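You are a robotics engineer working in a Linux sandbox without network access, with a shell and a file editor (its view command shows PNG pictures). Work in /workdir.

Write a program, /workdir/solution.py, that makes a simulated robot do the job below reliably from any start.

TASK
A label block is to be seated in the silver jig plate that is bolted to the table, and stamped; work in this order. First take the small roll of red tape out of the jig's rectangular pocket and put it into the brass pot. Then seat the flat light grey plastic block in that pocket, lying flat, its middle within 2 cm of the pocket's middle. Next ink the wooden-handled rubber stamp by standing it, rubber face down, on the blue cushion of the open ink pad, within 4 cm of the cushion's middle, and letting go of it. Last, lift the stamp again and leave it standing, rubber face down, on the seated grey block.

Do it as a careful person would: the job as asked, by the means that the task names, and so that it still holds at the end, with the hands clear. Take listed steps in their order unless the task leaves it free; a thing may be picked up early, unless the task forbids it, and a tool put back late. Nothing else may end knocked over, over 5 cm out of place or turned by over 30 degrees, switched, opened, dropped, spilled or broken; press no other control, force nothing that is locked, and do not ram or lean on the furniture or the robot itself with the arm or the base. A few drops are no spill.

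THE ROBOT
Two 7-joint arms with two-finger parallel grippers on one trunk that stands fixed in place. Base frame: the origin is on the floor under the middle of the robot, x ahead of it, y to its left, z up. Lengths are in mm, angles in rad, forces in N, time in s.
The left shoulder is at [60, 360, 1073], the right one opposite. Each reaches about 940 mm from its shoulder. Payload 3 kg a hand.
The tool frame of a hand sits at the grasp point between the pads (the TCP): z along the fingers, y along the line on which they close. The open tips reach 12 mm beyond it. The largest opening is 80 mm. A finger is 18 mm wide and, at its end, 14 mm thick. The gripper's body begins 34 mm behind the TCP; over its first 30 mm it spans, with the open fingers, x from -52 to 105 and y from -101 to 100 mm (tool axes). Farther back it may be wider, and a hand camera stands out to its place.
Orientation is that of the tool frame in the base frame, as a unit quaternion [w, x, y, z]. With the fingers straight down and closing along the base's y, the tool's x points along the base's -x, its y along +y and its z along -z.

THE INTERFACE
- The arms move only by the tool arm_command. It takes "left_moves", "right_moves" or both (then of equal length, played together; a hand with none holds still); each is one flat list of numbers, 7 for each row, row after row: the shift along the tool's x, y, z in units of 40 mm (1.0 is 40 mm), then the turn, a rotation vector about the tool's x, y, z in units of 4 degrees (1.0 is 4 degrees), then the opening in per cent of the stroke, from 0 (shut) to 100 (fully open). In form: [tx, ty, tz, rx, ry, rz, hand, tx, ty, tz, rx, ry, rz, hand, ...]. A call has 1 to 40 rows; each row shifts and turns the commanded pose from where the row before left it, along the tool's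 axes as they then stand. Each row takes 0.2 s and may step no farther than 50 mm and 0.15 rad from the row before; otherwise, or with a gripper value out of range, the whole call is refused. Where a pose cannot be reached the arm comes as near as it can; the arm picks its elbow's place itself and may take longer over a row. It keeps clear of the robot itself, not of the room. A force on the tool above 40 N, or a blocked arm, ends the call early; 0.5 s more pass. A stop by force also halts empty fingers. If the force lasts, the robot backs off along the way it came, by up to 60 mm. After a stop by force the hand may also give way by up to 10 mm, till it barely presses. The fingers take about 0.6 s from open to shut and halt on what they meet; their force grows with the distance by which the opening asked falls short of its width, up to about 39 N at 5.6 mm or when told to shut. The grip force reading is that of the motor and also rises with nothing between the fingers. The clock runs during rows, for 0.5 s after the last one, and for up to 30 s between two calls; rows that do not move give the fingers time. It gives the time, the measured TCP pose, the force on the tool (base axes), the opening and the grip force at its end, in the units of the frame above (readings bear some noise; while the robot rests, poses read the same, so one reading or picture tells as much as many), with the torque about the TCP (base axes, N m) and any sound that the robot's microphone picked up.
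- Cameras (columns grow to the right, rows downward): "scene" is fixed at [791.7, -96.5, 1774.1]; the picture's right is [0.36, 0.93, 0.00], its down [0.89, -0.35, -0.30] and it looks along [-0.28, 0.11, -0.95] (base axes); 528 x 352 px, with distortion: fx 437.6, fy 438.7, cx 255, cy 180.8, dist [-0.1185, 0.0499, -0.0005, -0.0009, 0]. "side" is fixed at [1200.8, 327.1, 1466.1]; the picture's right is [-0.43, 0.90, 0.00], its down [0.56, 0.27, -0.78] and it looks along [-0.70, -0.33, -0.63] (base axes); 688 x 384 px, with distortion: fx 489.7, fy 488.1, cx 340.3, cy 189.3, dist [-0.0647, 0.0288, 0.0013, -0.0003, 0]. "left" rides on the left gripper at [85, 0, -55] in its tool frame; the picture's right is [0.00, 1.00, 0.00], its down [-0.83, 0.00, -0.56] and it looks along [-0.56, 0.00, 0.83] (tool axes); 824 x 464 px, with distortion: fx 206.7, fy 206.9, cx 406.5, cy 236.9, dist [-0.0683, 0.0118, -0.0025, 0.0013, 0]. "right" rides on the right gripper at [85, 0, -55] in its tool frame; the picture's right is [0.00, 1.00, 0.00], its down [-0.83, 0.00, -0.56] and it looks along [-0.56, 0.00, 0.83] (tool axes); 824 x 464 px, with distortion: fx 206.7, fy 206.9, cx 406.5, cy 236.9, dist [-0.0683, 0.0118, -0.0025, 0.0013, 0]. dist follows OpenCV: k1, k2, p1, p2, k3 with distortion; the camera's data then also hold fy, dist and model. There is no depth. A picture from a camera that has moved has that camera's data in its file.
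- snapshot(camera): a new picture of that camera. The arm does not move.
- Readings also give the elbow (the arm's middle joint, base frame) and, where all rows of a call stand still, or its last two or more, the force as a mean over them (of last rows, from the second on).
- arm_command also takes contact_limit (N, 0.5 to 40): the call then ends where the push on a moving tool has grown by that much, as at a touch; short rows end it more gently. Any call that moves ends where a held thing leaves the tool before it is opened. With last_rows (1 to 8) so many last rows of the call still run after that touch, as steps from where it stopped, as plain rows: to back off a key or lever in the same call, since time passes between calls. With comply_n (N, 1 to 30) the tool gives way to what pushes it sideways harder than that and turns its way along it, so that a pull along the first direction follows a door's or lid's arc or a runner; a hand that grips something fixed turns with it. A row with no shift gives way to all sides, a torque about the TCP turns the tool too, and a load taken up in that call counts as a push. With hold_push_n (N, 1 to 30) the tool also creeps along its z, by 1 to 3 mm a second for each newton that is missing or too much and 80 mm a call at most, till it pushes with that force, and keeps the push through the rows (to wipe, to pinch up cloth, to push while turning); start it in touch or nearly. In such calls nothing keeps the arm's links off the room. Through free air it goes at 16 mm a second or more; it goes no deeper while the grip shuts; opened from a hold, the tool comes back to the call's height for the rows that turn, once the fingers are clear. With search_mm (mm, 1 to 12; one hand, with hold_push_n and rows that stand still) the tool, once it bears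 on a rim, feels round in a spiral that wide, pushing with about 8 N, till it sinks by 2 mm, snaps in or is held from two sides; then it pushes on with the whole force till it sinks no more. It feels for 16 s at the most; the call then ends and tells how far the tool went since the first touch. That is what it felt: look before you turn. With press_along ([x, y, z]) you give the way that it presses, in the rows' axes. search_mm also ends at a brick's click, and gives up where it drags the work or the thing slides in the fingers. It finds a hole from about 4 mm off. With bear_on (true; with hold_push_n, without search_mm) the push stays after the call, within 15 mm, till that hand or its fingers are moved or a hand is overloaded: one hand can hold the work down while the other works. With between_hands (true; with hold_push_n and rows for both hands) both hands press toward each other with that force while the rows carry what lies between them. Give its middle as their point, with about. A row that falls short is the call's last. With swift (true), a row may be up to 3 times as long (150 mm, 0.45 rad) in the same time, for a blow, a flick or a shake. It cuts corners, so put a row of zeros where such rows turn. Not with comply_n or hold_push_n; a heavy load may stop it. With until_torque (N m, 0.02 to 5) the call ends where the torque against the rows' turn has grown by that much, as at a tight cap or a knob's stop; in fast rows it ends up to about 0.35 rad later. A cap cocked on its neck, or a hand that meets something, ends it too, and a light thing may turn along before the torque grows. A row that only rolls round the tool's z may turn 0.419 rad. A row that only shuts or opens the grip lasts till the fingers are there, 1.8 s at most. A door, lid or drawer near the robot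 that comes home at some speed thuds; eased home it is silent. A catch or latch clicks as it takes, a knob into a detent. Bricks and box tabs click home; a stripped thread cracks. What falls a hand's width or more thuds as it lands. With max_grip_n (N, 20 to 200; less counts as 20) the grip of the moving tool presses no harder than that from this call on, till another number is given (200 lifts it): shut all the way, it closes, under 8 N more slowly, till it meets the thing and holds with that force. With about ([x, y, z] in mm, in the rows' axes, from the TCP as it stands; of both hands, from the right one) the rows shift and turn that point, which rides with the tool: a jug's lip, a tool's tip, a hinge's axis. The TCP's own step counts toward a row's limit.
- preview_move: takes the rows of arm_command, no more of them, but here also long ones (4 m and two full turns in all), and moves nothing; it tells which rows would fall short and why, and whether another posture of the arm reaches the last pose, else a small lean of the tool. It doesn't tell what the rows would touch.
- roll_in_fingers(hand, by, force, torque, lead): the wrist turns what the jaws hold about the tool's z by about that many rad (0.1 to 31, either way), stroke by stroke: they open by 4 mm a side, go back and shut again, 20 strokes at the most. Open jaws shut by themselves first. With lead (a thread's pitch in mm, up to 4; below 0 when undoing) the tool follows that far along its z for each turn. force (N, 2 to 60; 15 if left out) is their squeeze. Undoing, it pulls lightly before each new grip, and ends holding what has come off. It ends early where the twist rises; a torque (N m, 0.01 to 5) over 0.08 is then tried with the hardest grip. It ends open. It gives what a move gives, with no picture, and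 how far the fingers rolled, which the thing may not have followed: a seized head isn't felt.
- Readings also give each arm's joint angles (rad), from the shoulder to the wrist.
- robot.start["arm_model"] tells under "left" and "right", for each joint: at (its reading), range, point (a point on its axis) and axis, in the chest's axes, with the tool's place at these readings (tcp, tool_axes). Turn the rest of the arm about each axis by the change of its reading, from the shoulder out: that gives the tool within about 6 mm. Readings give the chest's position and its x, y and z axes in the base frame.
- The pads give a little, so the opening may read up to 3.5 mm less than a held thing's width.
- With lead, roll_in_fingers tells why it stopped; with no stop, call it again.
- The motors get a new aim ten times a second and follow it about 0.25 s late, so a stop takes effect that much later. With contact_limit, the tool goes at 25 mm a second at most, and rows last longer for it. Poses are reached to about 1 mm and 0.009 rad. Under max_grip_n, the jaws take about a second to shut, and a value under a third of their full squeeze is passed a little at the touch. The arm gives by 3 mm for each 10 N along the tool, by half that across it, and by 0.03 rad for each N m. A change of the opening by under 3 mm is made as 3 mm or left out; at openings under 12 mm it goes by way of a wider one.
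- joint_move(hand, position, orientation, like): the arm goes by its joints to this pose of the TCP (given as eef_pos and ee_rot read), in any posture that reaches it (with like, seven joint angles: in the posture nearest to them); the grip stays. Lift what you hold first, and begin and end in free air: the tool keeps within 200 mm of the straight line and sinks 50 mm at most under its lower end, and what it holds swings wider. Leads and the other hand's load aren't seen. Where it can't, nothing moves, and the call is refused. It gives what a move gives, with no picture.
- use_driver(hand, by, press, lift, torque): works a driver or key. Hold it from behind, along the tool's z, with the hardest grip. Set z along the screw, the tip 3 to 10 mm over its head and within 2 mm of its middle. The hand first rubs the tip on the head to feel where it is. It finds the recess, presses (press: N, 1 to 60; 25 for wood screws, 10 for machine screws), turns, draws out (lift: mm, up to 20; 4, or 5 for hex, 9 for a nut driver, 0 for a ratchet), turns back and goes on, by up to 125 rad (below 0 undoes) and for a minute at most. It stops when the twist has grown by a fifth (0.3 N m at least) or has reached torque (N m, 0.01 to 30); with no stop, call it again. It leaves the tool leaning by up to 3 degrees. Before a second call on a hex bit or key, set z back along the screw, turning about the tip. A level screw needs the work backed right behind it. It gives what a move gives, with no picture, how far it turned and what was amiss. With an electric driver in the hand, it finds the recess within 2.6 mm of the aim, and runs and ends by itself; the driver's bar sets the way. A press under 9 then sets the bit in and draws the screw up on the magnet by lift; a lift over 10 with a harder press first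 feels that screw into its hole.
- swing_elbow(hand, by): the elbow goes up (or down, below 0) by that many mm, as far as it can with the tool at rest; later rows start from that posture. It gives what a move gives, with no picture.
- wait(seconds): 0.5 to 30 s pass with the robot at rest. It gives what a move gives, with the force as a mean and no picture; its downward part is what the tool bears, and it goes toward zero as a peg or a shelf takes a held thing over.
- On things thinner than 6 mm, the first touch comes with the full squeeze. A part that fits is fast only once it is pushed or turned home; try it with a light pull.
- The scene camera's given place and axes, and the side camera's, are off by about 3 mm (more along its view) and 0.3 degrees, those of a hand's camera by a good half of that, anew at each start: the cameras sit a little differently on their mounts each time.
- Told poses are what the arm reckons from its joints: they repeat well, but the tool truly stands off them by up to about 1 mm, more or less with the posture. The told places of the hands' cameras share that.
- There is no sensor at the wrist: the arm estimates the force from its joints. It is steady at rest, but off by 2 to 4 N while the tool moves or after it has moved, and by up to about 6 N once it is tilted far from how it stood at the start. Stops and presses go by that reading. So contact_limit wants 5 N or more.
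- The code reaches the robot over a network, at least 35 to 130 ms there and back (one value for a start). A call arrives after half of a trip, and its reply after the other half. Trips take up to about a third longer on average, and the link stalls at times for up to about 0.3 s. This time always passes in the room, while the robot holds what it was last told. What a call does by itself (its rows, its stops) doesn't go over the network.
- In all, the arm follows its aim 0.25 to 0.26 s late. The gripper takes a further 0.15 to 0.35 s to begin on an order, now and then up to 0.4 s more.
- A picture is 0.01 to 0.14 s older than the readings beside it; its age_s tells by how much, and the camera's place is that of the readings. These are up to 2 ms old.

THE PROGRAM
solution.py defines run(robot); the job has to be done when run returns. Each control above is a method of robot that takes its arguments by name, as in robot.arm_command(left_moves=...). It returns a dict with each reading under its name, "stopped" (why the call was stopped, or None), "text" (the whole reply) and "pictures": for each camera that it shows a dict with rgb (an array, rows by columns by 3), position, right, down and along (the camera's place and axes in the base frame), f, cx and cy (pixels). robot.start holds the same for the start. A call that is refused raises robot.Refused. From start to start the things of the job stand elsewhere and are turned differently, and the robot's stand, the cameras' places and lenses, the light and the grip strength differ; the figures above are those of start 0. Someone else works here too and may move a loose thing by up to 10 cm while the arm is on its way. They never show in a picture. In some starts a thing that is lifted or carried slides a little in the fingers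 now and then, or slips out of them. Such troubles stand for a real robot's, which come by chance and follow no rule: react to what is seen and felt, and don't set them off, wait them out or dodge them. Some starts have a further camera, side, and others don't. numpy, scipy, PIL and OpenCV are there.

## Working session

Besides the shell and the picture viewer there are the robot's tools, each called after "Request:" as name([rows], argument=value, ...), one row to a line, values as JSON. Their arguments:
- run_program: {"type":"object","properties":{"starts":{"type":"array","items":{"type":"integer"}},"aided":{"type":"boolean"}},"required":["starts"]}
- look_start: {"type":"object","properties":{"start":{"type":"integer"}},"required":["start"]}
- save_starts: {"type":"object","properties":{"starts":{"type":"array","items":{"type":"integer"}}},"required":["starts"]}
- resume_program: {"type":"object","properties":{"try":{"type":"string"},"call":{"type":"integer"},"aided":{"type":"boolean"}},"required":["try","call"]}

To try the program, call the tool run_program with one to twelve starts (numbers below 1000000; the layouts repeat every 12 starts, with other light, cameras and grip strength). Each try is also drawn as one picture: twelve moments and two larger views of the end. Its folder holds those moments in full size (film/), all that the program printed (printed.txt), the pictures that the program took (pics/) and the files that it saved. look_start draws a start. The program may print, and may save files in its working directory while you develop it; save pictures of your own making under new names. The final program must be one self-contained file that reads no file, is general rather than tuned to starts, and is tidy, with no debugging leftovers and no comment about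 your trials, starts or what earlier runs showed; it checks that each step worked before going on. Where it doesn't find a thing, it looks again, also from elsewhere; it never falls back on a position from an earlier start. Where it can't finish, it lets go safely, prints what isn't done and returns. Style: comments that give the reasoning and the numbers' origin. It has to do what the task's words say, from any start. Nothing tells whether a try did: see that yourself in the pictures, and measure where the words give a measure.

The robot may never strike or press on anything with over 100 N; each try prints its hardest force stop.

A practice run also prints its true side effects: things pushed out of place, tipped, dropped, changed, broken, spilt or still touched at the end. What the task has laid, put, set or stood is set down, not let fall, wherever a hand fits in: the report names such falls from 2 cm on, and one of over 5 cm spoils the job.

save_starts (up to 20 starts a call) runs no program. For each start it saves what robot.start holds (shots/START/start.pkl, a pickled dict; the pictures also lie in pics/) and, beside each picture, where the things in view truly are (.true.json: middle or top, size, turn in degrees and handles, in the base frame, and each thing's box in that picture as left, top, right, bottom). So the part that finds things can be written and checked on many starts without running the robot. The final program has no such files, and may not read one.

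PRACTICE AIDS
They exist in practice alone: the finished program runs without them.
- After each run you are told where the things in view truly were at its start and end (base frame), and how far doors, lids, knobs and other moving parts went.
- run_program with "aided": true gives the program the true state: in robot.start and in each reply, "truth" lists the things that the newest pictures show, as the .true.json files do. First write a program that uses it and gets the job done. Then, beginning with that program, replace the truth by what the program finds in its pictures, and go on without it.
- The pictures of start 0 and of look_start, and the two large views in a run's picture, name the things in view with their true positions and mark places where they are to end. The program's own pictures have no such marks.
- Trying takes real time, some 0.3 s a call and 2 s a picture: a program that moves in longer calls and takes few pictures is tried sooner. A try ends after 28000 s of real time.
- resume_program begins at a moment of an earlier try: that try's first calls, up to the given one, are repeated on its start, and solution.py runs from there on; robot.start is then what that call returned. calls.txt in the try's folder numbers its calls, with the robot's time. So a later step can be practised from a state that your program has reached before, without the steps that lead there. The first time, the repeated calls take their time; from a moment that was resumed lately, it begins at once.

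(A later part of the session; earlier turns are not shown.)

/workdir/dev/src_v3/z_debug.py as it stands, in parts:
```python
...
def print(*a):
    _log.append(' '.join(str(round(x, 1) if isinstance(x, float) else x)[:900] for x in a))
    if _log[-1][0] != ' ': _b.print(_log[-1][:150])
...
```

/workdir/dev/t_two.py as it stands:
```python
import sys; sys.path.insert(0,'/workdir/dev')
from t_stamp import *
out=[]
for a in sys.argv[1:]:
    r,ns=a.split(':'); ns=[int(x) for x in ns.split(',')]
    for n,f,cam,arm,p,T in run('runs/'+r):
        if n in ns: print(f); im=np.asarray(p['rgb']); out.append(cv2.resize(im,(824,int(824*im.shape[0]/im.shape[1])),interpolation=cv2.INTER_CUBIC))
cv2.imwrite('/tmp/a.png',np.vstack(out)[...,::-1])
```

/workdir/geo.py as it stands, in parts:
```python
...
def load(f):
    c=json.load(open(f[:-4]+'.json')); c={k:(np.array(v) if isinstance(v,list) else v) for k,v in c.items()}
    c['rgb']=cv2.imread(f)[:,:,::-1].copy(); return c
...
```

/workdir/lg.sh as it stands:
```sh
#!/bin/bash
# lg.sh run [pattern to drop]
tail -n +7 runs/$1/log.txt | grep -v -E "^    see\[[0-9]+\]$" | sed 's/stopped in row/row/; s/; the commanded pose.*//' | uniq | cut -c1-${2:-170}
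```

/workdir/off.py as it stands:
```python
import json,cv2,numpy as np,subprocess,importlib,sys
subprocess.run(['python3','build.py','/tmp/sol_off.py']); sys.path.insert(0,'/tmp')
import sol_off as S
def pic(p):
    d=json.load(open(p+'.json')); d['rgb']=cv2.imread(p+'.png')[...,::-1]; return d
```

Request:
run_program(starts=[46,47,48,49,50,51,52,53,54,55,56,57], aided=true)

```text
start 46: the program ran to its end; ended at 260 s after 147 calls; force stops 0; side effects: none; picture: runs/029_start46/film.png
truly, at the start (base frame, mm): insulating tape middle [660.0, -231.0, 799.0], turned -90.0 degrees; brass oil pot middle [634.0, 80.0, 820.0], turned -131.0 degrees; plastic test coupon middle [612.0, -76.0, 786.0], turned -90.0 degrees; pocket of the coupon jig top [660.0, -250.0, 790.0], turned -90.0 degrees; rubber stamp middle [871.0, 18.0, 819.0], turned -155.0 degrees; ink pad top [661.0, 350.0, 794.0], turned -159.0 degrees; ink pad middle [674.0, 316.0, 788.0], turned -159.0 degrees; green start button middle [590.0, -635.0, 873.0], slid to -0.0 (shut 0.0, open 5.0); spindle tool middle [899.0, 323.0, 849.0], turned 43.0 degrees
truly, at the end (base frame, mm): insulating tape middle [633.0, 78.0, 815.0], turned -91.0 degrees; brass oil pot middle [633.0, 80.0, 820.0], turned -131.0 degrees; plastic test coupon middle [662.0, -249.0, 796.0], turned -90.0 degrees; pocket of the coupon jig top [660.0, -250.0, 790.0], turned -90.0 degrees; rubber stamp middle [660.0, -249.0, 841.0], turned -101.0 degrees; ink pad top [661.0, 350.0, 794.0], turned -159.0 degrees; green start button middle [590.0, -635.0, 873.0], slid to -0.0 (shut 0.0, open 5.0); red stop button middle [590.0, -700.0, 873.0], slid to -0.0 (shut 0.0, open 5.0); vacuum valve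 lever middle [595.0, -828.0, 889.0], turned to 0.0 degrees (shut 0.0, open 90.0)
truly, parts that move: green start button slides from 0 (shut) to 5 (open) mm: -0 at the start, -0 to -0 on the way, -0 at the end; red stop button slides from 0 (shut) to 5 (open) mm: -0 at the start, -0 to -0 on the way, -0 at the end; vacuum valve lever turns from 0 (shut) to 90 (open) degrees: 0 at the start, 0 to 0 on the way, 0 at the end; speed dial turns from 0 (shut) to 270 (open) degrees: 90 at the start, 90 to 90 on the way, 90 at the end; spindle shaft turns from 0 (shut) to 360 (open) degrees: 0 at the start, 0 to 0 on the way, 0 at the end
All done.
END t 259.7 calls 147 cpu 39

start 47: the program ran to its end; ended at 257 s after 145 calls; force stops 0; side effects: none; picture: runs/029_start47/film.png
truly, at the start (base frame, mm): insulating tape middle [717.0, -239.0, 799.0], turned -150.0 degrees; brass oil pot middle [729.0, 170.0, 820.0], turned -166.0 degrees; plastic test coupon middle [647.0, -63.0, 786.0], turned -90.0 degrees; pocket of the coupon jig top [710.0, -250.0, 790.0], turned -90.0 degrees; rubber stamp middle [873.0, -9.0, 819.0], turned -127.0 degrees; ink pad top [648.0, 276.0, 794.0], turned 0.0 degrees; ink pad middle [648.0, 312.0, 788.0], turned 0.0 degrees; spindle tool middle [949.0, 323.0, 849.0], turned 43.0 degrees
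truly, at the end (base frame, mm): insulating tape middle [728.0, 171.0, 815.0], turned 135.0 degrees; brass oil pot middle [729.0, 170.0, 820.0], turned -166.0 degrees; plastic test coupon middle [712.0, -250.0, 796.0], turned -90.0 degrees; pocket of the coupon jig top [710.0, -250.0, 790.0], turned -90.0 degrees; rubber stamp middle [710.0, -250.0, 841.0], turned -91.0 degrees; ink pad top [648.0, 276.0, 794.0], turned 0.0 degrees; green start button middle [640.0, -635.0, 873.0], slid to -0.0 (shut 0.0, open 5.0); red stop button middle [640.0, -700.0, 873.0], slid to -0.0 (shut 0.0, open 5.0); vacuum valve lever middle [645.0, -828.0, 889.0], turned to 0.0 degrees (shut 0.0, open 90.0)
truly, parts that move: green start button slides from 0 (shut) to 5 (open) mm: -0 at the start, -0 to -0 on the way, -0 at the end; red stop button slides from 0 (shut) to 5 (open) mm: -0 at the start, -0 to -0 on the way, -0 at the end; vacuum valve lever turns from 0 (shut) to 90 (open) degrees: 0 at the start, 0 to 0 on the way, 0 at the end; speed dial turns from 0 (shut) to 270 (open) degrees: 90 at the start, 90 to 90 on the way, 90 at the end; spindle shaft turns from 0 (shut) to 360 (open) degrees: 0 at the start, 0 to 0 on the way, 0 at the end
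All done.
END t 256.5 calls 145 cpu 40

start 48: the program ran to its end; ended at 333 s after 186 calls; force stops 0; side effects: none; picture: runs/029_start48/film.png
truly, at the start (base frame, mm): insulating tape middle [656.0, -194.0, 799.0], turned 28.0 degrees; brass oil pot middle [682.0, 135.0, 820.0], turned 138.0 degrees; plastic test coupon middle [630.0, -14.0, 786.0], turned -90.0 degrees; pocket of the coupon jig top [660.0, -200.0, 790.0], turned -90.0 degrees; rubber stamp middle [802.0, 83.0, 819.0], turned -7.0 degrees; ink pad top [635.0, 288.0, 794.0], turned 38.0 degrees; ink pad middle [612.0, 317.0, 788.0], turned 38.0 degrees; spindle tool middle [899.0, 373.0, 849.0], turned 43.0 degrees; green start button middle [590.0, -585.0, 873.0], slid to -0.0 (shut 0.0, open 5.0)
truly, at the end (base frame, mm): insulating tape middle [683.0, 133.0, 815.0], turned -149.0 degrees; brass oil pot middle [682.0, 134.0, 820.0], turned 139.0 degrees; plastic test coupon middle [662.0, -201.0, 796.0], turned -90.0 degrees; pocket of the coupon jig top [660.0, -200.0, 790.0], turned -90.0 degrees; rubber stamp middle [659.0, -199.0, 841.0], turned 93.0 degrees; ink pad top [635.0, 288.0, 794.0], turned 38.0 degrees; red stop button middle [590.0, -650.0, 873.0], slid to -0.0 (shut 0.0, open 5.0); green start button middle [590.0, -585.0, 873.0], slid to -0.0 (shut 0.0, open 5.0); vacuum valve lever middle [595.0, -778.0, 889.0], turned to 0.0 degrees (shut 0.0, open 90.0)
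truly, parts that move: green start button slides from 0 (shut) to 5 (open) mm: -0 at the start, -0 to -0 on the way, -0 at the end; red stop button slides from 0 (shut) to 5 (open) mm: -0 at the start, -0 to -0 on the way, -0 at the end; vacuum valve lever turns from 0 (shut) to 90 (open) degrees: 0 at the start, 0 to 0 on the way, 0 at the end; speed dial turns from 0 (shut) to 270 (open) degrees: 90 at the start, 90 to 90 on the way, 90 at the end
A setback: the tape slipped out of the fingers.
All done.
END t 332.6 calls 186 cpu 47

start 49: the program ran to its end; ended at 312 s after 168 calls; force stops 0; side effects: none; picture: runs/029_start49/film.png
truly, at the start (base frame, mm): insulating tape middle [664.0, -252.0, 799.0], turned -23.0 degrees; brass oil pot middle [814.0, 12.0, 820.0], turned -179.0 degrees; plastic test coupon middle [586.0, 109.0, 786.0], turned -90.0 degrees; pocket of the coupon jig top [660.0, -250.0, 790.0], turned -90.0 degrees; rubber stamp middle [737.0, 157.0, 819.0], turned -64.0 degrees; ink pad top [620.0, 313.0, 794.0], turned -172.0 degrees; ink pad middle [625.0, 277.0, 788.0], turned -172.0 degrees; spindle tool middle [899.0, 323.0, 849.0], turned 43.0 degrees
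truly, at the end (base frame, mm): insulating tape middle [811.0, 10.0, 815.0], turned -150.0 degrees; brass oil pot middle [812.0, 11.0, 820.0], turned -179.0 degrees; plastic test coupon middle [661.0, -251.0, 796.0], turned -89.0 degrees; pocket of the coupon jig top [660.0, -250.0, 790.0], turned -90.0 degrees; rubber stamp middle [657.0, -251.0, 841.0], turned -91.0 degrees; ink pad top [620.0, 313.0, 794.0], turned -172.0 degrees; green start button middle [590.0, -635.0, 873.0], slid to -0.0 (shut 0.0, open 5.0); red stop button middle [590.0, -700.0, 873.0], slid to -0.0 (shut 0.0, open 5.0); vacuum valve lever middle [595.0, -828.0, 889.0], turned to 0.0 degrees (shut 0.0, open 90.0)
truly, parts that move: green start button slides from 0 (shut) to 5 (open) mm: -0 at the start, -0 to -0 on the way, -0 at the end; red stop button slides from 0 (shut) to 5 (open) mm: -0 at the start, -0 to -0 on the way, -0 at the end; vacuum valve lever turns from 0 (shut) to 90 (open) degrees: 0 at the start, 0 to 0 on the way, 0 at the end; speed dial turns from 0 (shut) to 270 (open) degrees: 90 at the start, 90 to 90 on the way, 90 at the end; spindle shaft turns from 0 (shut) to 360 (open) degrees: 0 at the start, 0 to 0 on the way, 0 at the end
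All done.
END t 312.3 calls 168 cpu 46

start 50: the program ran to its end; ended at 272 s after 156 calls; force stops 0; side effects: none; picture: runs/029_start50/film.png
truly, at the start (base frame, mm): insulating tape middle [667.0, -285.0, 799.0], turned 95.0 degrees; brass oil pot middle [808.0, -105.0, 820.0], turned -163.0 degrees; plastic test coupon middle [619.0, 90.0, 786.0], turned -90.0 degrees; pocket of the coupon jig top [660.0, -300.0, 790.0], turned -90.0 degrees; rubber stamp middle [754.0, 98.0, 819.0], turned -101.0 degrees; ink pad top [687.0, 263.0, 794.0], turned 67.0 degrees; ink pad middle [653.0, 277.0, 788.0], turned 67.0 degrees
truly, at the end (base frame, mm): insulating tape middle [808.0, -105.0, 815.0], turned -150.0 degrees; brass oil pot middle [808.0, -106.0, 820.0], turned -163.0 degrees; plastic test coupon middle [662.0, -301.0, 796.0], turned -90.0 degrees; pocket of the coupon jig top [660.0, -300.0, 790.0], turned -90.0 degrees; rubber stamp middle [659.0, -300.0, 841.0], turned -95.0 degrees; ink pad top [687.0, 263.0, 794.0], turned 67.0 degrees; green start button middle [590.0, -685.0, 873.0], slid to -0.0 (shut 0.0, open 5.0); red stop button middle [590.0, -750.0, 873.0], slid to -0.0 (shut 0.0, open 5.0); vacuum valve lever middle [595.0, -878.0, 889.0], turned to 0.0 degrees (shut 0.0, open 90.0)
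truly, parts that move: green start button slides from 0 (shut) to 5 (open) mm: -0 at the start, -0 to -0 on the way, -0 at the end; red stop button slides from 0 (shut) to 5 (open) mm: -0 at the start, -0 to -0 on the way, -0 at the end; vacuum valve lever turns from 0 (shut) to 90 (open) degrees: 0 at the start, 0 to 0 on the way, 0 at the end; speed dial turns from 0 (shut) to 270 (open) degrees: 90 at the start, 90 to 90 on the way, 90 at the end; spindle shaft turns from 0 (shut) to 360 (open) degrees: 0 at the start, 0 to 0 on the way, 0 at the end
All done.
END t 271.4 calls 156 cpu 43

start 51: the program ran to its end; ended at 270 s after 156 calls; force stops 0; side effects: none; picture: runs/029_start51/film.png
truly, at the start (base frame, mm): insulating tape middle [609.0, -232.0, 799.0], turned -128.0 degrees; brass oil pot middle [665.0, 80.0, 820.0], turned -81.0 degrees; plastic test coupon middle [575.0, -56.0, 786.0], turned -90.0 degrees; pocket of the coupon jig top [610.0, -250.0, 790.0], turned -90.0 degrees; rubber stamp middle [773.0, 39.0, 819.0], turned -108.0 degrees; ink pad top [517.0, 211.0, 794.0], turned -87.0 degrees; ink pad middle [553.0, 213.0, 788.0], turned -87.0 degrees; green start button middle [540.0, -635.0, 873.0], slid to -0.0 (shut 0.0, open 5.0)
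truly, at the end (base frame, mm): insulating tape middle [664.0, 78.0, 815.0], turned -150.0 degrees; brass oil pot middle [666.0, 80.0, 820.0], turned -80.0 degrees; plastic test coupon middle [612.0, -250.0, 796.0], turned -90.0 degrees; pocket of the coupon jig top [610.0, -250.0, 790.0], turned -90.0 degrees; rubber stamp middle [609.0, -251.0, 841.0], turned -91.0 degrees; ink pad top [517.0, 211.0, 794.0], turned -87.0 degrees; green start button middle [540.0, -635.0, 873.0], slid to -0.0 (shut 0.0, open 5.0); red stop button middle [540.0, -700.0, 873.0], slid to -0.0 (shut 0.0, open 5.0); vacuum valve lever middle [545.0, -828.0, 889.0], turned to 0.0 degrees (shut 0.0, open 90.0); speed dial middle [670.0, -670.0, 874.0], turned to 90.0 degrees (shut 0.0, open 270.0)
truly, parts that move: green start button slides from 0 (shut) to 5 (open) mm: -0 at the start, -0 to -0 on the way, -0 at the end; red stop button slides from 0 (shut) to 5 (open) mm: -0 at the start, -0 to -0 on the way, -0 at the end; vacuum valve lever turns from 0 (shut) to 90 (open) degrees: 0 at the start, 0 to 0 on the way, 0 at the end; speed dial turns from 0 (shut) to 270 (open) degrees: 90 at the start, 90 to 90 on the way, 90 at the end
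All done.
END t 269.7 calls 156 cpu 42

start 52: the program ran to its end; ended at 310 s after 167 calls; force stops 0; side effects: none; picture: runs/029_start52/film.png
truly, at the start (base frame, mm): insulating tape middle [702.0, -226.0, 799.0], turned 136.0 degrees; brass oil pot middle [745.0, 197.0, 820.0], turned 11.0 degrees; plastic test coupon middle [668.0, 33.0, 786.0], turned -90.0 degrees; pocket of the coupon jig top [710.0, -200.0, 790.0], turned -90.0 degrees; rubber stamp middle [887.0, -9.0, 819.0], turned 52.0 degrees; ink pad top [712.0, 307.0, 794.0], turned 9.0 degrees; green start button middle [640.0, -585.0, 873.0], slid to -0.0 (shut 0.0, open 5.0); ink pad middle [706.0, 343.0, 788.0], turned 9.0 degrees; red stop button middle [640.0, -650.0, 873.0], slid to -0.0 (shut 0.0, open 5.0); speed dial middle [770.0, -620.0, 874.0], turned to 90.0 degrees (shut 0.0, open 270.0)
truly, at the end (base frame, mm): insulating tape middle [746.0, 200.0, 814.0], turned 75.0 degrees; brass oil pot middle [745.0, 197.0, 820.0], turned 11.0 degrees; plastic test coupon middle [712.0, -199.0, 796.0], turned -90.0 degrees; pocket of the coupon jig top [710.0, -200.0, 790.0], turned -90.0 degrees; rubber stamp middle [716.0, -199.0, 841.0], turned 69.0 degrees; ink pad top [712.0, 307.0, 794.0], turned 9.0 degrees; red stop button middle [640.0, -650.0, 873.0], slid to -0.0 (shut 0.0, open 5.0); green start button middle [640.0, -585.0, 873.0], slid to -0.0 (shut 0.0, open 5.0); vacuum valve lever middle [645.0, -778.0, 889.0], turned to 0.0 degrees (shut 0.0, open 90.0)
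truly, parts that move: green start button slides from 0 (shut) to 5 (open) mm: -0 at the start, -0 to -0 on the way, -0 at the end; red stop button slides from 0 (shut) to 5 (open) mm: -0 at the start, -0 to -0 on the way, -0 at the end; speed dial turns from 0 (shut) to 270 (open) degrees: 90 at the start, 90 to 90 on the way, 90 at the end; vacuum valve lever turns from 0 (shut) to 90 (open) degrees: 0 at the start, 0 to 0 on the way, 0 at the end
All done.
END t 310.3 calls 167 cpu 45

start 53: the program ran to its end; ended at 366 s after 195 calls; force stops 0; side effects: none; picture: runs/029_start53/film.png
truly, at the start (base frame, mm): insulating tape middle [256.0, -609.0, 799.0], turned 52.0 degrees; brass oil pot middle [531.0, -472.0, 820.0], turned -46.0 degrees; plastic test coupon middle [353.0, -408.0, 786.0], turned -135.0 degrees; pocket of the coupon jig top [255.0, -608.0, 790.0], turned -135.0 degrees; rubber stamp middle [612.0, -522.0, 819.0], turned -61.0 degrees; ink pad top [560.0, -189.0, 794.0], turned -159.0 degrees; green start button middle [-67.0, -831.0, 873.0], slid to -0.0 (shut 0.0, open 5.0); speed dial middle [0.0, -948.0, 874.0], turned to 90.0 degrees (shut 0.0, open 270.0); red stop button middle [-113.0, -877.0, 873.0], slid to -0.0 (shut 0.0, open 5.0); vacuum pump switch middle [-99.0, -1047.0, 877.0], turned to 0.0 degrees (shut 0.0, open 90.0); vacuum valve lever middle [-200.0, -971.0, 889.0], turned to 0.0 degrees (shut 0.0, open 90.0); ink pad middle [573.0, -223.0, 788.0], turned -159.0 degrees; spindle plug middle [68.0, -823.0, 700.0], turned 135.0 degrees
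truly, at the end (base frame, mm): insulating tape middle [528.0, -471.0, 815.0], turned 180.0 degrees; brass oil pot middle [531.0, -472.0, 820.0], turned -46.0 degrees; plastic test coupon middle [253.0, -607.0, 796.0], turned 45.0 degrees; pocket of the coupon jig top [255.0, -608.0, 790.0], turned -135.0 degrees; rubber stamp middle [254.0, -608.0, 841.0], turned -164.0 degrees; ink pad top [560.0, -189.0, 794.0], turned -159.0 degrees; green start button middle [-67.0, -831.0, 873.0], slid to -0.0 (shut 0.0, open 5.0); speed dial middle [0.0, -948.0, 874.0], turned to 90.0 degrees (shut 0.0, open 270.0); red stop button middle [-113.0, -877.0, 873.0], slid to -0.0 (shut 0.0, open 5.0); vacuum pump switch middle [-99.0, -1047.0, 877.0], turned to 0.0 degrees (shut 0.0, open 90.0); vacuum valve lever middle [-200.0, -971.0, 889.0], turned to 0.0 degrees (shut 0.0, open 90.0)
truly, parts that move: green start button slides from 0 (shut) to 5 (open) mm: -0 at the start, -0 to -0 on the way, -0 at the end; speed dial turns from 0 (shut) to 270 (open) degrees: 90 at the start, 90 to 90 on the way, 90 at the end; red stop button slides from 0 (shut) to 5 (open) mm: -0 at the start, -0 to -0 on the way, -0 at the end; vacuum pump switch turns from 0 (shut) to 90 (open) degrees: 0 at the start, 0 to 0 on the way, 0 at the end; vacuum valve lever turns from 0 (shut) to 90 (open) degrees: 0 at the start, 0 to 0 on the way, 0 at the end; spindle shaft turns from 0 (shut) to 360 (open) degrees: -0 at the start, -0 to -0 on the way, -0 at the end
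A setback: the right arm does not get through: it met something on its way down to the stamp.
A setback: the stamp slipped out of the fingers.
A setback: the stamp slipped out of the fingers.
All done.
END t 365.5 calls 195 cpu 56

start 54: the program ran to its end; ended at 247 s after 139 calls; force stops 0; side effects: none; picture: runs/029_start54/film.png
truly, at the start (base frame, mm): insulating tape middle [611.0, -208.0, 799.0], turned 176.0 degrees; brass oil pot middle [626.0, 147.0, 820.0], turned -98.0 degrees; plastic test coupon middle [567.0, -52.0, 786.0], turned -90.0 degrees; pocket of the coupon jig top [610.0, -200.0, 790.0], turned -90.0 degrees; rubber stamp middle [829.0, 102.0, 819.0], turned 112.0 degrees; ink pad top [671.0, 446.0, 794.0], turned 30.0 degrees; ink pad middle [653.0, 477.0, 788.0], turned 30.0 degrees
truly, at the end (base frame, mm): insulating tape middle [625.0, 144.0, 815.0], turned -149.0 degrees; brass oil pot middle [626.0, 146.0, 820.0], turned -98.0 degrees; plastic test coupon middle [612.0, -199.0, 796.0], turned -90.0 degrees; pocket of the coupon jig top [610.0, -200.0, 790.0], turned -90.0 degrees; rubber stamp middle [610.0, -201.0, 841.0], turned 91.0 degrees; ink pad top [671.0, 446.0, 794.0], turned 30.0 degrees; red stop button middle [540.0, -650.0, 873.0], slid to -0.0 (shut 0.0, open 5.0); green start button middle [540.0, -585.0, 873.0], slid to -0.0 (shut 0.0, open 5.0); vacuum valve lever middle [545.0, -778.0, 889.0], turned to 0.0 degrees (shut 0.0, open 90.0); speed dial middle [670.0, -620.0, 874.0], turned to 90.0 degrees (shut 0.0, open 270.0); vacuum pump switch middle [670.0, -760.0, 877.0], turned to 0.0 degrees (shut 0.0, open 90.0)
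truly, parts that move: red stop button slides from 0 (shut) to 5 (open) mm: -0 at the start, -0 to -0 on the way, -0 at the end; green start button slides from 0 (shut) to 5 (open) mm: -0 at the start, -0 to -0 on the way, -0 at the end; vacuum valve lever turns from 0 (shut) to 90 (open) degrees: 0 at the start, 0 to 0 on the way, 0 at the end; speed dial turns from 0 (shut) to 270 (open) degrees: 90 at the start, 90 to 90 on the way, 90 at the end; vacuum pump switch turns from 0 (shut) to 90 (open) degrees: 0 at the start, 0 to 0 on the way, 0 at the end; spindle shaft turns from 0 (shut) to 360 (open) degrees: 0 at the start, 0 to 0 on the way, 0 at the end
All done.
END t 246.4 calls 139 cpu 37

start 55: the program ran to its end; ended at 254 s after 141 calls; force stops 0; side effects: none; picture: runs/029_start55/film.png
truly, at the start (base frame, mm): insulating tape middle [708.0, -319.0, 799.0], turned 152.0 degrees; brass oil pot middle [778.0, 60.0, 820.0], turned 51.0 degrees; plastic test coupon middle [639.0, -114.0, 786.0], turned -90.0 degrees; pocket of the coupon jig top [710.0, -300.0, 790.0], turned -90.0 degrees; rubber stamp middle [737.0, -61.0, 819.0], turned -109.0 degrees; ink pad top [709.0, 192.0, 794.0], turned -20.0 degrees; ink pad middle [721.0, 226.0, 788.0], turned -20.0 degrees
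truly, at the end (base frame, mm): insulating tape middle [781.0, 60.0, 815.0], turned -104.0 degrees; brass oil pot middle [780.0, 58.0, 820.0], turned 52.0 degrees; plastic test coupon middle [712.0, -302.0, 796.0], turned -90.0 degrees; pocket of the coupon jig top [710.0, -300.0, 790.0], turned -90.0 degrees; rubber stamp middle [709.0, -302.0, 841.0], turned 87.0 degrees; ink pad top [709.0, 192.0, 794.0], turned -20.0 degrees; green start button middle [640.0, -685.0, 873.0], slid to -0.0 (shut 0.0, open 5.0); red stop button middle [640.0, -750.0, 873.0], slid to -0.0 (shut 0.0, open 5.0)
truly, parts that move: green start button slides from 0 (shut) to 5 (open) mm: -0 at the start, -0 to -0 on the way, -0 at the end; red stop button slides from 0 (shut) to 5 (open) mm: -0 at the start, -0 to -0 on the way, -0 at the end; speed dial turns from 0 (shut) to 270 (open) degrees: 90 at the start, 90 to 90 on the way, 90 at the end; spindle shaft turns from 0 (shut) to 360 (open) degrees: 0 at the start, 0 to 0 on the way, 0 at the end
All done.
END t 253.8 calls 141 cpu 36

start 56: the program ran to its end; ended at 249 s after 148 calls; force stops 0; side effects: none; picture: runs/029_start56/film.png
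truly, at the start (base frame, mm): insulating tape middle [649.0, -246.0, 799.0], turned 135.0 degrees; brass oil pot middle [670.0, 100.0, 820.0], turned -90.0 degrees; plastic test coupon middle [597.0, -47.0, 786.0], turned -90.0 degrees; pocket of the coupon jig top [660.0, -250.0, 790.0], turned -90.0 degrees; rubber stamp middle [854.0, 10.0, 819.0], turned 4.0 degrees; ink pad top [696.0, 220.0, 794.0], turned 30.0 degrees; ink pad middle [678.0, 251.0, 788.0], turned 30.0 degrees; spindle tool middle [899.0, 323.0, 849.0], turned 43.0 degrees
truly, at the end (base frame, mm): insulating tape middle [669.0, 99.0, 814.0], turned 31.0 degrees; brass oil pot middle [670.0, 100.0, 820.0], turned -90.0 degrees; plastic test coupon middle [662.0, -251.0, 796.0], turned -90.0 degrees; pocket of the coupon jig top [660.0, -250.0, 790.0], turned -90.0 degrees; rubber stamp middle [663.0, -252.0, 841.0], turned 32.0 degrees; ink pad top [696.0, 220.0, 794.0], turned 30.0 degrees; green start button middle [590.0, -635.0, 873.0], slid to -0.0 (shut 0.0, open 5.0); red stop button middle [590.0, -700.0, 873.0], slid to -0.0 (shut 0.0, open 5.0); vacuum valve lever middle [595.0, -828.0, 889.0], turned to 0.0 degrees (shut 0.0, open 90.0)
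truly, parts that move: green start button slides from 0 (shut) to 5 (open) mm: -0 at the start, -0 to -0 on the way, -0 at the end; red stop button slides from 0 (shut) to 5 (open) mm: -0 at the start, -0 to -0 on the way, -0 at the end; vacuum valve lever turns from 0 (shut) to 90 (open) degrees: 0 at the start, 0 to 0 on the way, 0 at the end; speed dial turns from 0 (shut) to 270 (open) degrees: 90 at the start, 90 to 90 on the way, 90 at the end
All done.
END t 248.5 calls 148 cpu 39

start 57: the program ran to its end; ended at 302 s after 160 calls; force stops 0; side effects: none; picture: runs/029_start57/film.png
truly, at the start (base frame, mm): insulating tape middle [670.0, -281.0, 799.0], turned -108.0 degrees; brass oil pot middle [715.0, 131.0, 820.0], turned -9.0 degrees; plastic test coupon middle [597.0, 117.0, 786.0], turned -90.0 degrees; pocket of the coupon jig top [660.0, -250.0, 790.0], turned -90.0 degrees; rubber stamp middle [742.0, -82.0, 819.0], turned 131.0 degrees; ink pad top [662.0, 274.0, 794.0], turned -57.0 degrees; ink pad middle [692.0, 294.0, 788.0], turned -57.0 degrees; spindle tool middle [899.0, 323.0, 849.0], turned 43.0 degrees
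truly, at the end (base frame, mm): insulating tape middle [717.0, 132.0, 815.0], turned 31.0 degrees; brass oil pot middle [715.0, 131.0, 820.0], turned -9.0 degrees; plastic test coupon middle [662.0, -250.0, 796.0], turned -90.0 degrees; pocket of the coupon jig top [660.0, -250.0, 790.0], turned -90.0 degrees; rubber stamp middle [661.0, -251.0, 841.0], turned 87.0 degrees; ink pad top [662.0, 274.0, 794.0], turned -57.0 degrees; green start button middle [590.0, -635.0, 873.0], slid to -0.0 (shut 0.0, open 5.0); red stop button middle [590.0, -700.0, 873.0], slid to -0.0 (shut 0.0, open 5.0); vacuum valve lever middle [595.0, -828.0, 889.0], turned to 0.0 degrees (shut 0.0, open 90.0)
truly, parts that move: green start button slides from 0 (shut) to 5 (open) mm: -0 at the start, -0 to -0 on the way, -0 at the end; red stop button slides from 0 (shut) to 5 (open) mm: -0 at the start, -0 to -0 on the way, -0 at the end; vacuum valve lever turns from 0 (shut) to 90 (open) degrees: 0 at the start, 0 to 0 on the way, 0 at the end; speed dial turns from 0 (shut) to 270 (open) degrees: 90 at the start, 90 to 90 on the way, 90 at the end; spindle shaft turns from 0 (shut) to 360 (open) degrees: 0 at the start, 0 to 0 on the way, 0 at the end
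All done.
END t 302.1 calls 160 cpu 48
```

```bash
cd /workdir && ./lg.sh 029_start53 150 | sed -n '/transfer.*stamp/,$p'
```

```text
  > transfer [94] t=166 stamp pad
    see[97] | stamp e[1.2 0.5] 2.6d ±6
  > pick [98] t=172 right [ 613.2 -521.5  840.   -15.     0.     0. ]
    touch [100] short by [-0.2  0.  12.4]
A setback: the right arm does not get through: it met something on its way down to the stamp.
  > survey [102] t=180
  > transfer [105] t=187 stamp pad
    see[108] | stamp e[2.1 0.9] 3.0d ±6
  > pick [109] t=198 right [ 614.1 -521.1  840.    15.     0.     0. ]
  > set_down [113] t=208 right
      true stamp [ 554. -195.  843.] yaw 13 tilt 2  [116]
    hold stamp moved [ 1.9  0.  14.1] -4.4d err [ 0.2 -1.5  0.1] tilt 4 true 2
    see[116] | pad e[-1.2 -4.8] 0.6d ±6
    touch [118] short by [ 0.3 -0.5 14.3]
      true stamp [ 559. -195.  833.] yaw 14 tilt 0  [121]
    see[121] | stamp e[-0.4 -0.9] 0.8d ±6
  > transfer [121] t=219 stamp block
      hop right off 2
    see[126] | stamp e[-0.1 -0.9] 2.8d ±6
  > pick [127] t=234 right [ 558.9 -195.9  854.    60.    15.     0. ]
  > set_down [131] t=242 right
      STOP 133 row 13 (right hand): the held thing left the tool
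A setback: the stamp slipped out of the fingers.
  > survey [135] t=249
      hop right off 1
      true stamp [ 449. -362.  819.] yaw 32 tilt 0  [140]
    see[140] | stamp e[-5.6 -3.7] -1.5d ±13
  > transfer [140] t=257 stamp block
      hop right off 1
    see[145] | stamp e[ 0.1 -1.2] 0.3d ±6
  > pick [146] t=269 right [ 449.1 -363.2  840.   -60.   -15.     0. ]
      STOP 150 row 2 (right hand): the held thing left the tool
A setback: the stamp slipped out of the fingers.
  > survey [152] t=282
      true stamp [ 483. -395.  796.] yaw 45 tilt 89  [155]
    see[155] | stamp e[-6.6 -4.3] -87.1d ±13
  > transfer [155] t=288 stamp block
    see[158] | stamp e[ 0.5 -2.7] -0.6d ±6 LYING
    see[161] | stamp e[-0.  -2.9] 0.4d ±6 LYING
  > pick [162] t=305 right [ 498.1 -411.3  801.4  115.4  -30.     0. ]
  > set_down [166] t=314 right
      true stamp [ 434. -631.  820.] yaw 44 tilt 89  [169]
    hold stamp  err [ 0.1 -2.8  1. ] tilt 89 true 89
    touch [171] short by [ 0.9  0.1 12.5]
      true stamp [ 435. -632.  796.] yaw 44 tilt 89  [174]
    see[174] | stamp e[ 0.4 -3.4] 1.6d ±6 LYING
  > transfer [174] t=324 stamp block
    see[177] | stamp e[-1.  0.] 0.8d ±5 LYING
  > pick [178] t=334 right [ 452.6 -650.8  801.5  -45.2  -35.     0. ]
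  > set_down [182] t=342 right
      true stamp [ 255. -608.  866.] yaw -165 tilt 2  [185]
    hold stamp  err [ 0.2 -0.9  0.4] tilt 1 true 2
    touch [187] short by [ 0.1  0.2 12.4]
      true stamp [ 254. -608.  841.] yaw -164 tilt 0  [190]
    see[190] | stamp e[-0.2  0.4] -1.6d ±5
  > survey [192] t=359
All done.
END t 365.5 calls 195 cpu 56
```

View /workdir/runs/029_start53/film.png

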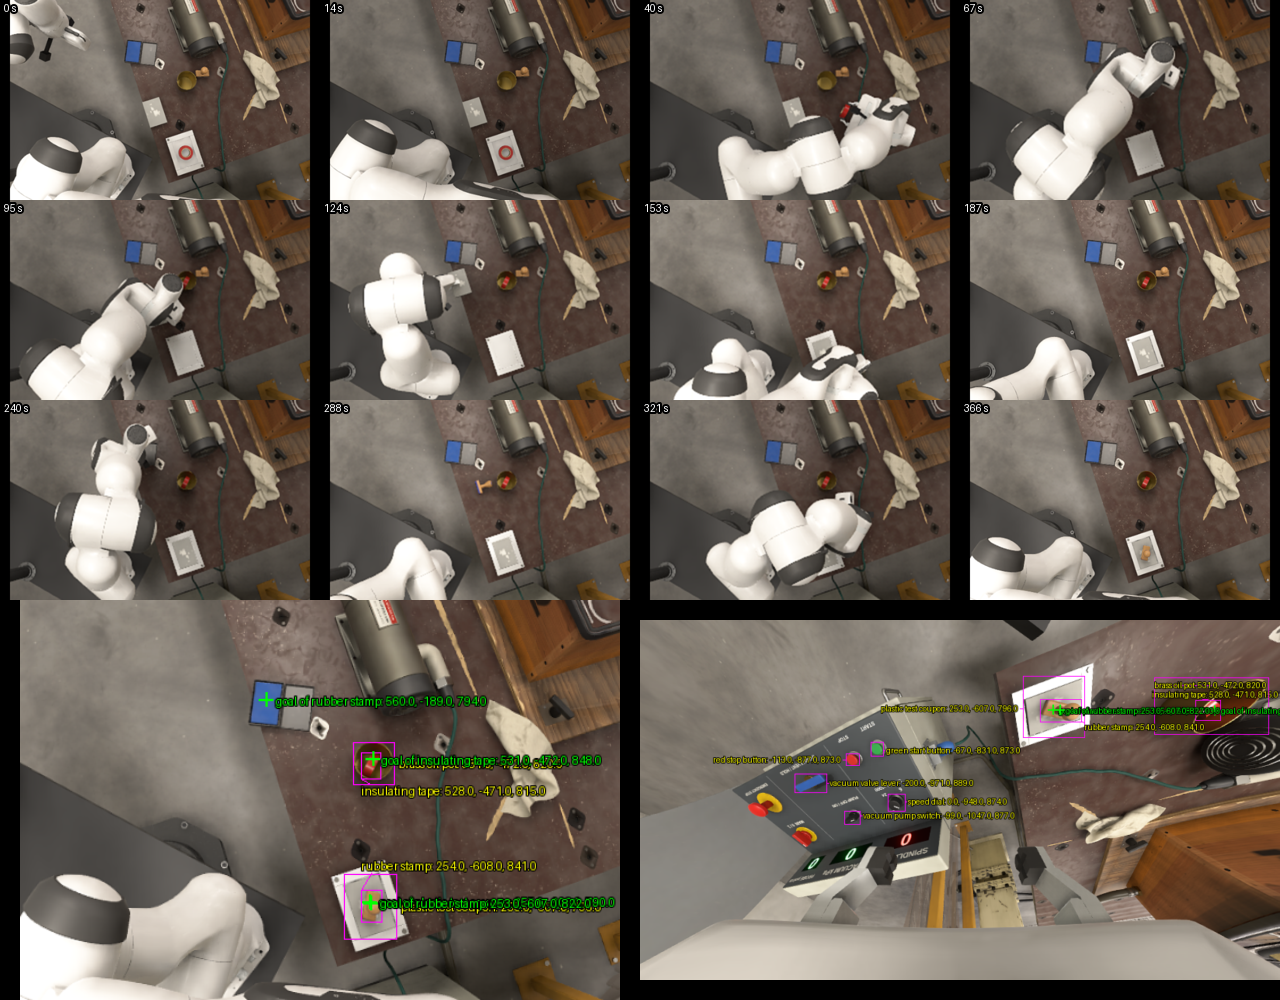

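```bash
cd /workdir && python3 - <<'E'
import pickle,numpy as np
c=pickle.load(open('runs/029_start53/calls.pkl','rb'))
for n,k,kw,r in c:
    if n in (98,99,100,101,109,110,111):
        print(n,k,{a:(len(b)//7 if 'moves' in a else b) for a,b in kw.items()}, {q[6:]:v for q,v in r.items() if q.startswith('right') and q[6:] not in('grasp_force',)}, r.get('stopped'))
E
sed -n 100,104p runs/029_start53/calls.txt | cut -c1-400; ls runs/029_start53/film; python3 dev/t_two.py 029_start53:97,108
```

```text
98 arm_command {'right_moves': 1} {'eef_pos': [612.9, -521.6, 900.1], 'ee_rot': [0.001, 0.13, 0.991, -0.002], 'force': [-0.6, 2.0, 0.4], 'ft_torque': [-0.18, -0.08, -0.12], 'finger_gap': 72.0, 'joint angles': [-0.099, 0.325, -0.187, 2.122, 0.087, 0.7, -0.082], 'elbow': [235.1, -392.9, 1347.0]} None
99 arm_command {'right_moves': 1} {'eef_pos': [613.0, -521.7, 899.8], 'ee_rot': [0.001, 0.13, 0.991, -0.002], 'force': [-0.4, 1.9, 0.3], 'mean force': [-0.44, 1.97, 0.23], 'ft_torque': [-0.17, -0.06, -0.13], 'finger_gap': 59.9, 'joint angles': [-0.099, 0.325, -0.187, 2.122, 0.087, 0.7, -0.082], 'elbow': [235.1, -392.9, 1347.0]} None
100 arm_command {'right_moves': 20, 'contact_limit': 10.0} {'eef_pos': [613.0, -521.5, 852.4], 'ee_rot': [0.004, 0.127, 0.992, 0.002], 'force': [0.1, 0.3, -0.2], 'ft_torque': [0.06, -0.14, -0.08], 'finger_gap': 59.9, 'joint angles': [-0.12, 0.417, -0.161, 2.129, 0.126, 0.597, -0.117], 'elbow': [260.0, -398.0, 1329.1]} stopped in row 16 (right hand): the force on the tool changed by as much as was asked; the commanded pose now lies on the row's line, as far along as the tool got
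101 arm_command {'right_moves': 5} {'eef_pos': [613.4, -521.4, 912.8], 'ee_rot': [0.001, 0.13, 0.992, 0.0], 'force': [0.4, 2.3, -2.2], 'ft_torque': [-0.15, -0.08, -0.12], 'finger_gap': 59.9, 'joint angles': [-0.101, 0.3, -0.187, 2.117, 0.082, 0.73, -0.079], 'elbow': [228.0, -391.9, 1351.1]} None
109 arm_command {'right_moves': 1} {'eef_pos': [613.2, -521.6, 900.3], 'ee_rot': [0.001, -0.13, 0.991, -0.001], 'force': [1.8, 1.0, 0.5], 'ft_torque': [0.15, 0.1, -0.15], 'finger_gap': 79.9, 'joint angles': [-0.031, 0.328, -0.257, 2.121, 0.124, 0.703, -0.63], 'elbow': [237.0, -386.1, 1345.8]} None
110 arm_command {'right_moves': 1} {'eef_pos': [614.6, -520.9, 900.3], 'ee_rot': [0.001, -0.13, 0.991, -0.001], 'force': [2.2, 1.8, 0.2], 'mean force': [2.47, 1.15, 0.12], 'ft_torque': [-0.07, 0.12, -0.09], 'finger_gap': 59.9, 'joint angles': [-0.031, 0.332, -0.255, 2.117, 0.124, 0.705, -0.628], 'elbow': [238.2, -386.0, 1345.9]} None
111 arm_command {'right_moves': 20, 'contact_limit': 10.0} {'eef_pos': [614.7, -520.5, 840.0], 'ee_rot': [0.001, -0.13, 0.991, -0.001], 'force': [0.2, 0.2, 0.4], 'ft_torque': [-0.01, -0.03, 0.06], 'finger_gap': 59.9, 'joint angles': [-0.056, 0.454, -0.22, 2.117, 0.173, 0.583, -0.66], 'elbow': [270.0, -389.9, 1322.0]} None
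100 177.3 s arm_command
101 179.0 s arm_command
102 180.4 s arm_command
103 180.6 s preview_move
104 186.9 s arm_command
00_0s.png
01_14s.png
02_40s.png
03_67s.png
04_95s.png
05_124s.png
06_153s.png
07_187s.png
08_240s.png
09_288s.png
10_321s.png
11_366s.png
runs/029_start53/pics/118_right
runs/029_start53/pics/130_right
```

View /tmp/a.png

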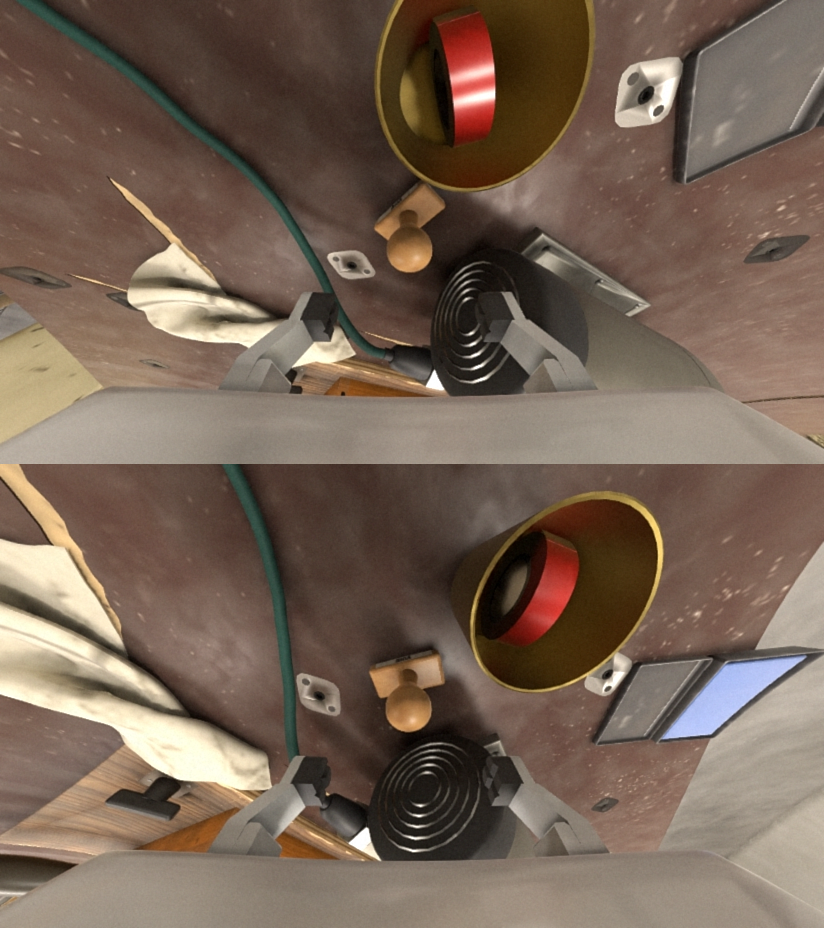

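```bash
cd /workdir && for r in runs/02*_start{5,17,29,41,53}; do [ -f $r/log.txt ] && (echo -n "$r "; grep -A4 "transfer.*stamp pad" $r/log.txt | grep -A1 "pick" | head -2 | tr '\n' ' ' | cut -c1-150; echo); done; grep -h "on its way down to" runs/0[2]*/log.txt | sort | uniq -c; sed -n 1,60p t_plan.py
```

```text
runs/021_start5   > pick [122] t=203 right [ 614.8 -521.4  840.    15.     0.     0. ]   > set_down [126] t=210 right 

runs/027_start5   > pick [119] t=186 right [ 614.3 -520.9  840.     0.     0.   -25. ]   > set_down [123] t=194 right 

runs/022_start17   > pick [128] t=220 right [ 614.7 -521.6  840.    15.     0.     0. ]   > set_down [132] t=228 right 

runs/025_start29   > pick [108] t=189 right [ 616.2 -522.   840.    30.     0.     0. ]   > set_down [112] t=196 right 

runs/028_start41   > pick [114] t=177 right [ 614.9 -521.   840.    15.     0.     0. ]   > set_down [118] t=184 right 

runs/029_start53   > pick [98] t=172 right [ 613.2 -521.5  840.   -15.     0.     0. ]     touch [100] short by [-0.2  0.  12.4] 

      1 A setback: the right arm does not get through: it met something on its way down to the stamp.
# dry run of the planner: kinematics only, beliefs are the truth.  t_plan.py layout[:seed] ...
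import sys,time; sys.path.insert(0,'/workdir')
from off import *; import data
from scipy.spatial.transform import Rotation as R
np.set_printoptions(precision=0,suppress=True,linewidth=200)
HOOK=None; LOG=[]; VERB='-v' in sys.argv
def say(*a):
    LOG.append(' '.join(str(x) for x in a))
class Fake:
    class Refused(Exception): pass
    def __init__(s,st): s.start=dict(st); s.r=dict(st); s.ch={k:S.Chain(st,k) for k in('left','right')}; s.hops=0; s.rows=0; s.low=99
    def put(s,side,q):
        P,_,T=s.ch[side].frames(q); x,y,z,w=R.from_matrix(T).as_quat()
        s.r={**s.r,side+'_joint angles':q,side+'_eef_pos':P[7],side+'_ee_rot':[w,x,y,z],'stopped':None}
        if s.job.bench.fixtures: s.low=min(s.low,s.ch[side].clearance(q,s.ob))
    def joint_move(s,hand,position,orientation,like):
        s.hops+=1; s.put(hand,np.array(like)); return s.r
    def preview_move(s,**k): return {'text':'ok'}
    def arm_command(s,**k):
        side='left' if 'left_moves' in k else 'right'; ch=s.ch[side]; q=np.array(s.r[side+'_joint angles'])
        P,_,T=ch.frames(q); p=P[7]; s.r={**s.r,'stopped':None}
        if s.job.bench.fixtures: s.ob=s.job.bench.obstacles(but=['tape','stamp'],with_top=True)
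        for row in np.reshape(k[side+'_moves'],(-1,7)):
            assert np.linalg.norm(row[:3])*40<=50 and np.radians(np.linalg.norm(row[3:6])*4)<=0.15,row
            s.rows+=1; p=p+T@row[:3]*40; T=T@R.from_rotvec(row[3:6]*4,degrees=True).as_matrix()
            q2=ch.solve(q,S.pose_of(p,T))
            if q2 is None or (q2<ch.low).any() or (q2>ch.high).any(): say('   FELL SHORT',side,p,None if q2 is None else np.degrees(q2)); break
            q=q2; s.put(side,q)
        s.r={**s.r,side+'_finger_gap':row[6]*0.8 if row[6]>0 else s.width}
        return s.r
def dry(layout,seed):
    LOG.clear(); st=data.start(layout); f=Fake(st); f.width=12
    job=S.Job(f); f.job=job; b=job.bench
    views=[S.View(st['pictures'][k]) for k in('scene','right','left')]
    b.find_top(views[0],views[1:]); T=data.truth_of(layout)
    b.inward=T['jig'][3]+90; b.edge=b.edge+S.heading(b.inward)*(b.from_edge(T['jig'][:3])-110)
    for n,k,z in(('pad','cushion',780),('jig','jig',780),('block','block',780),('pot','pot',780),('tape','tape',799.5),('stamp','stamp',780)):
        b.things[n]=S.Thing(n,(*T[k][:2],z),S.turn('z',T[k][3]),5)
    job.scene=lambda:None
    for job.busy in job.arms: job.retire()
    ref=f'dev/begin/{layout}'
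    import os
    if os.path.exists(ref+'_scene.png'):
        views=[S.View(pic(ref+'_'+k)) for k in('scene','right','left')]; e,i=b.edge,b.inward; b.find_top(views[0],views[1:]); b.edge,b.inward=e,i
    b.chart_fixtures(views,[a.shoulder for a in job.arms])
    if seed>=300:
        U=data.truth_of(seed-300); Rz=S.turn('z',T['jig'][3]-U['jig'][3])
        for n,k in(('pad','cushion'),('block','block'),('pot','pot'),('tape','tape'),('stamp','stamp')):
            at=Rz@(np.array(U[k][:3])-U['jig'][:3])+T['jig'][:3]; at[2]=b.things[n].at[2]
            b.things[n]=S.Thing(n,at,Rz@S.turn('z',U[k][3]),5)
        say('mixed',{n:t.at[:2] for n,t in b.things.items()})
    elif seed>=100:
        rng=np.random.default_rng(seed*12+layout); T=b.things
        if seed<200:
            n='tape'; ends=(T['jig'].at,T['pot'].at); job.still_to_do=lambda:['tape']*(not b.tape_in_pot())
        else:
            n='stamp'; job.inked=bool(rng.integers(2)); ends=(T['pad'].at,T['jig'].at if job.inked else T['stamp'].at); job.seated=True
            T['tape']=S.Thing('tape',T['pot'].at+35*S.UP,S.turn('x',90),5); T['block']=job.pocket(T['block'])
        ob=b.obstacles(but=[n])
        for _ in range(500):
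```

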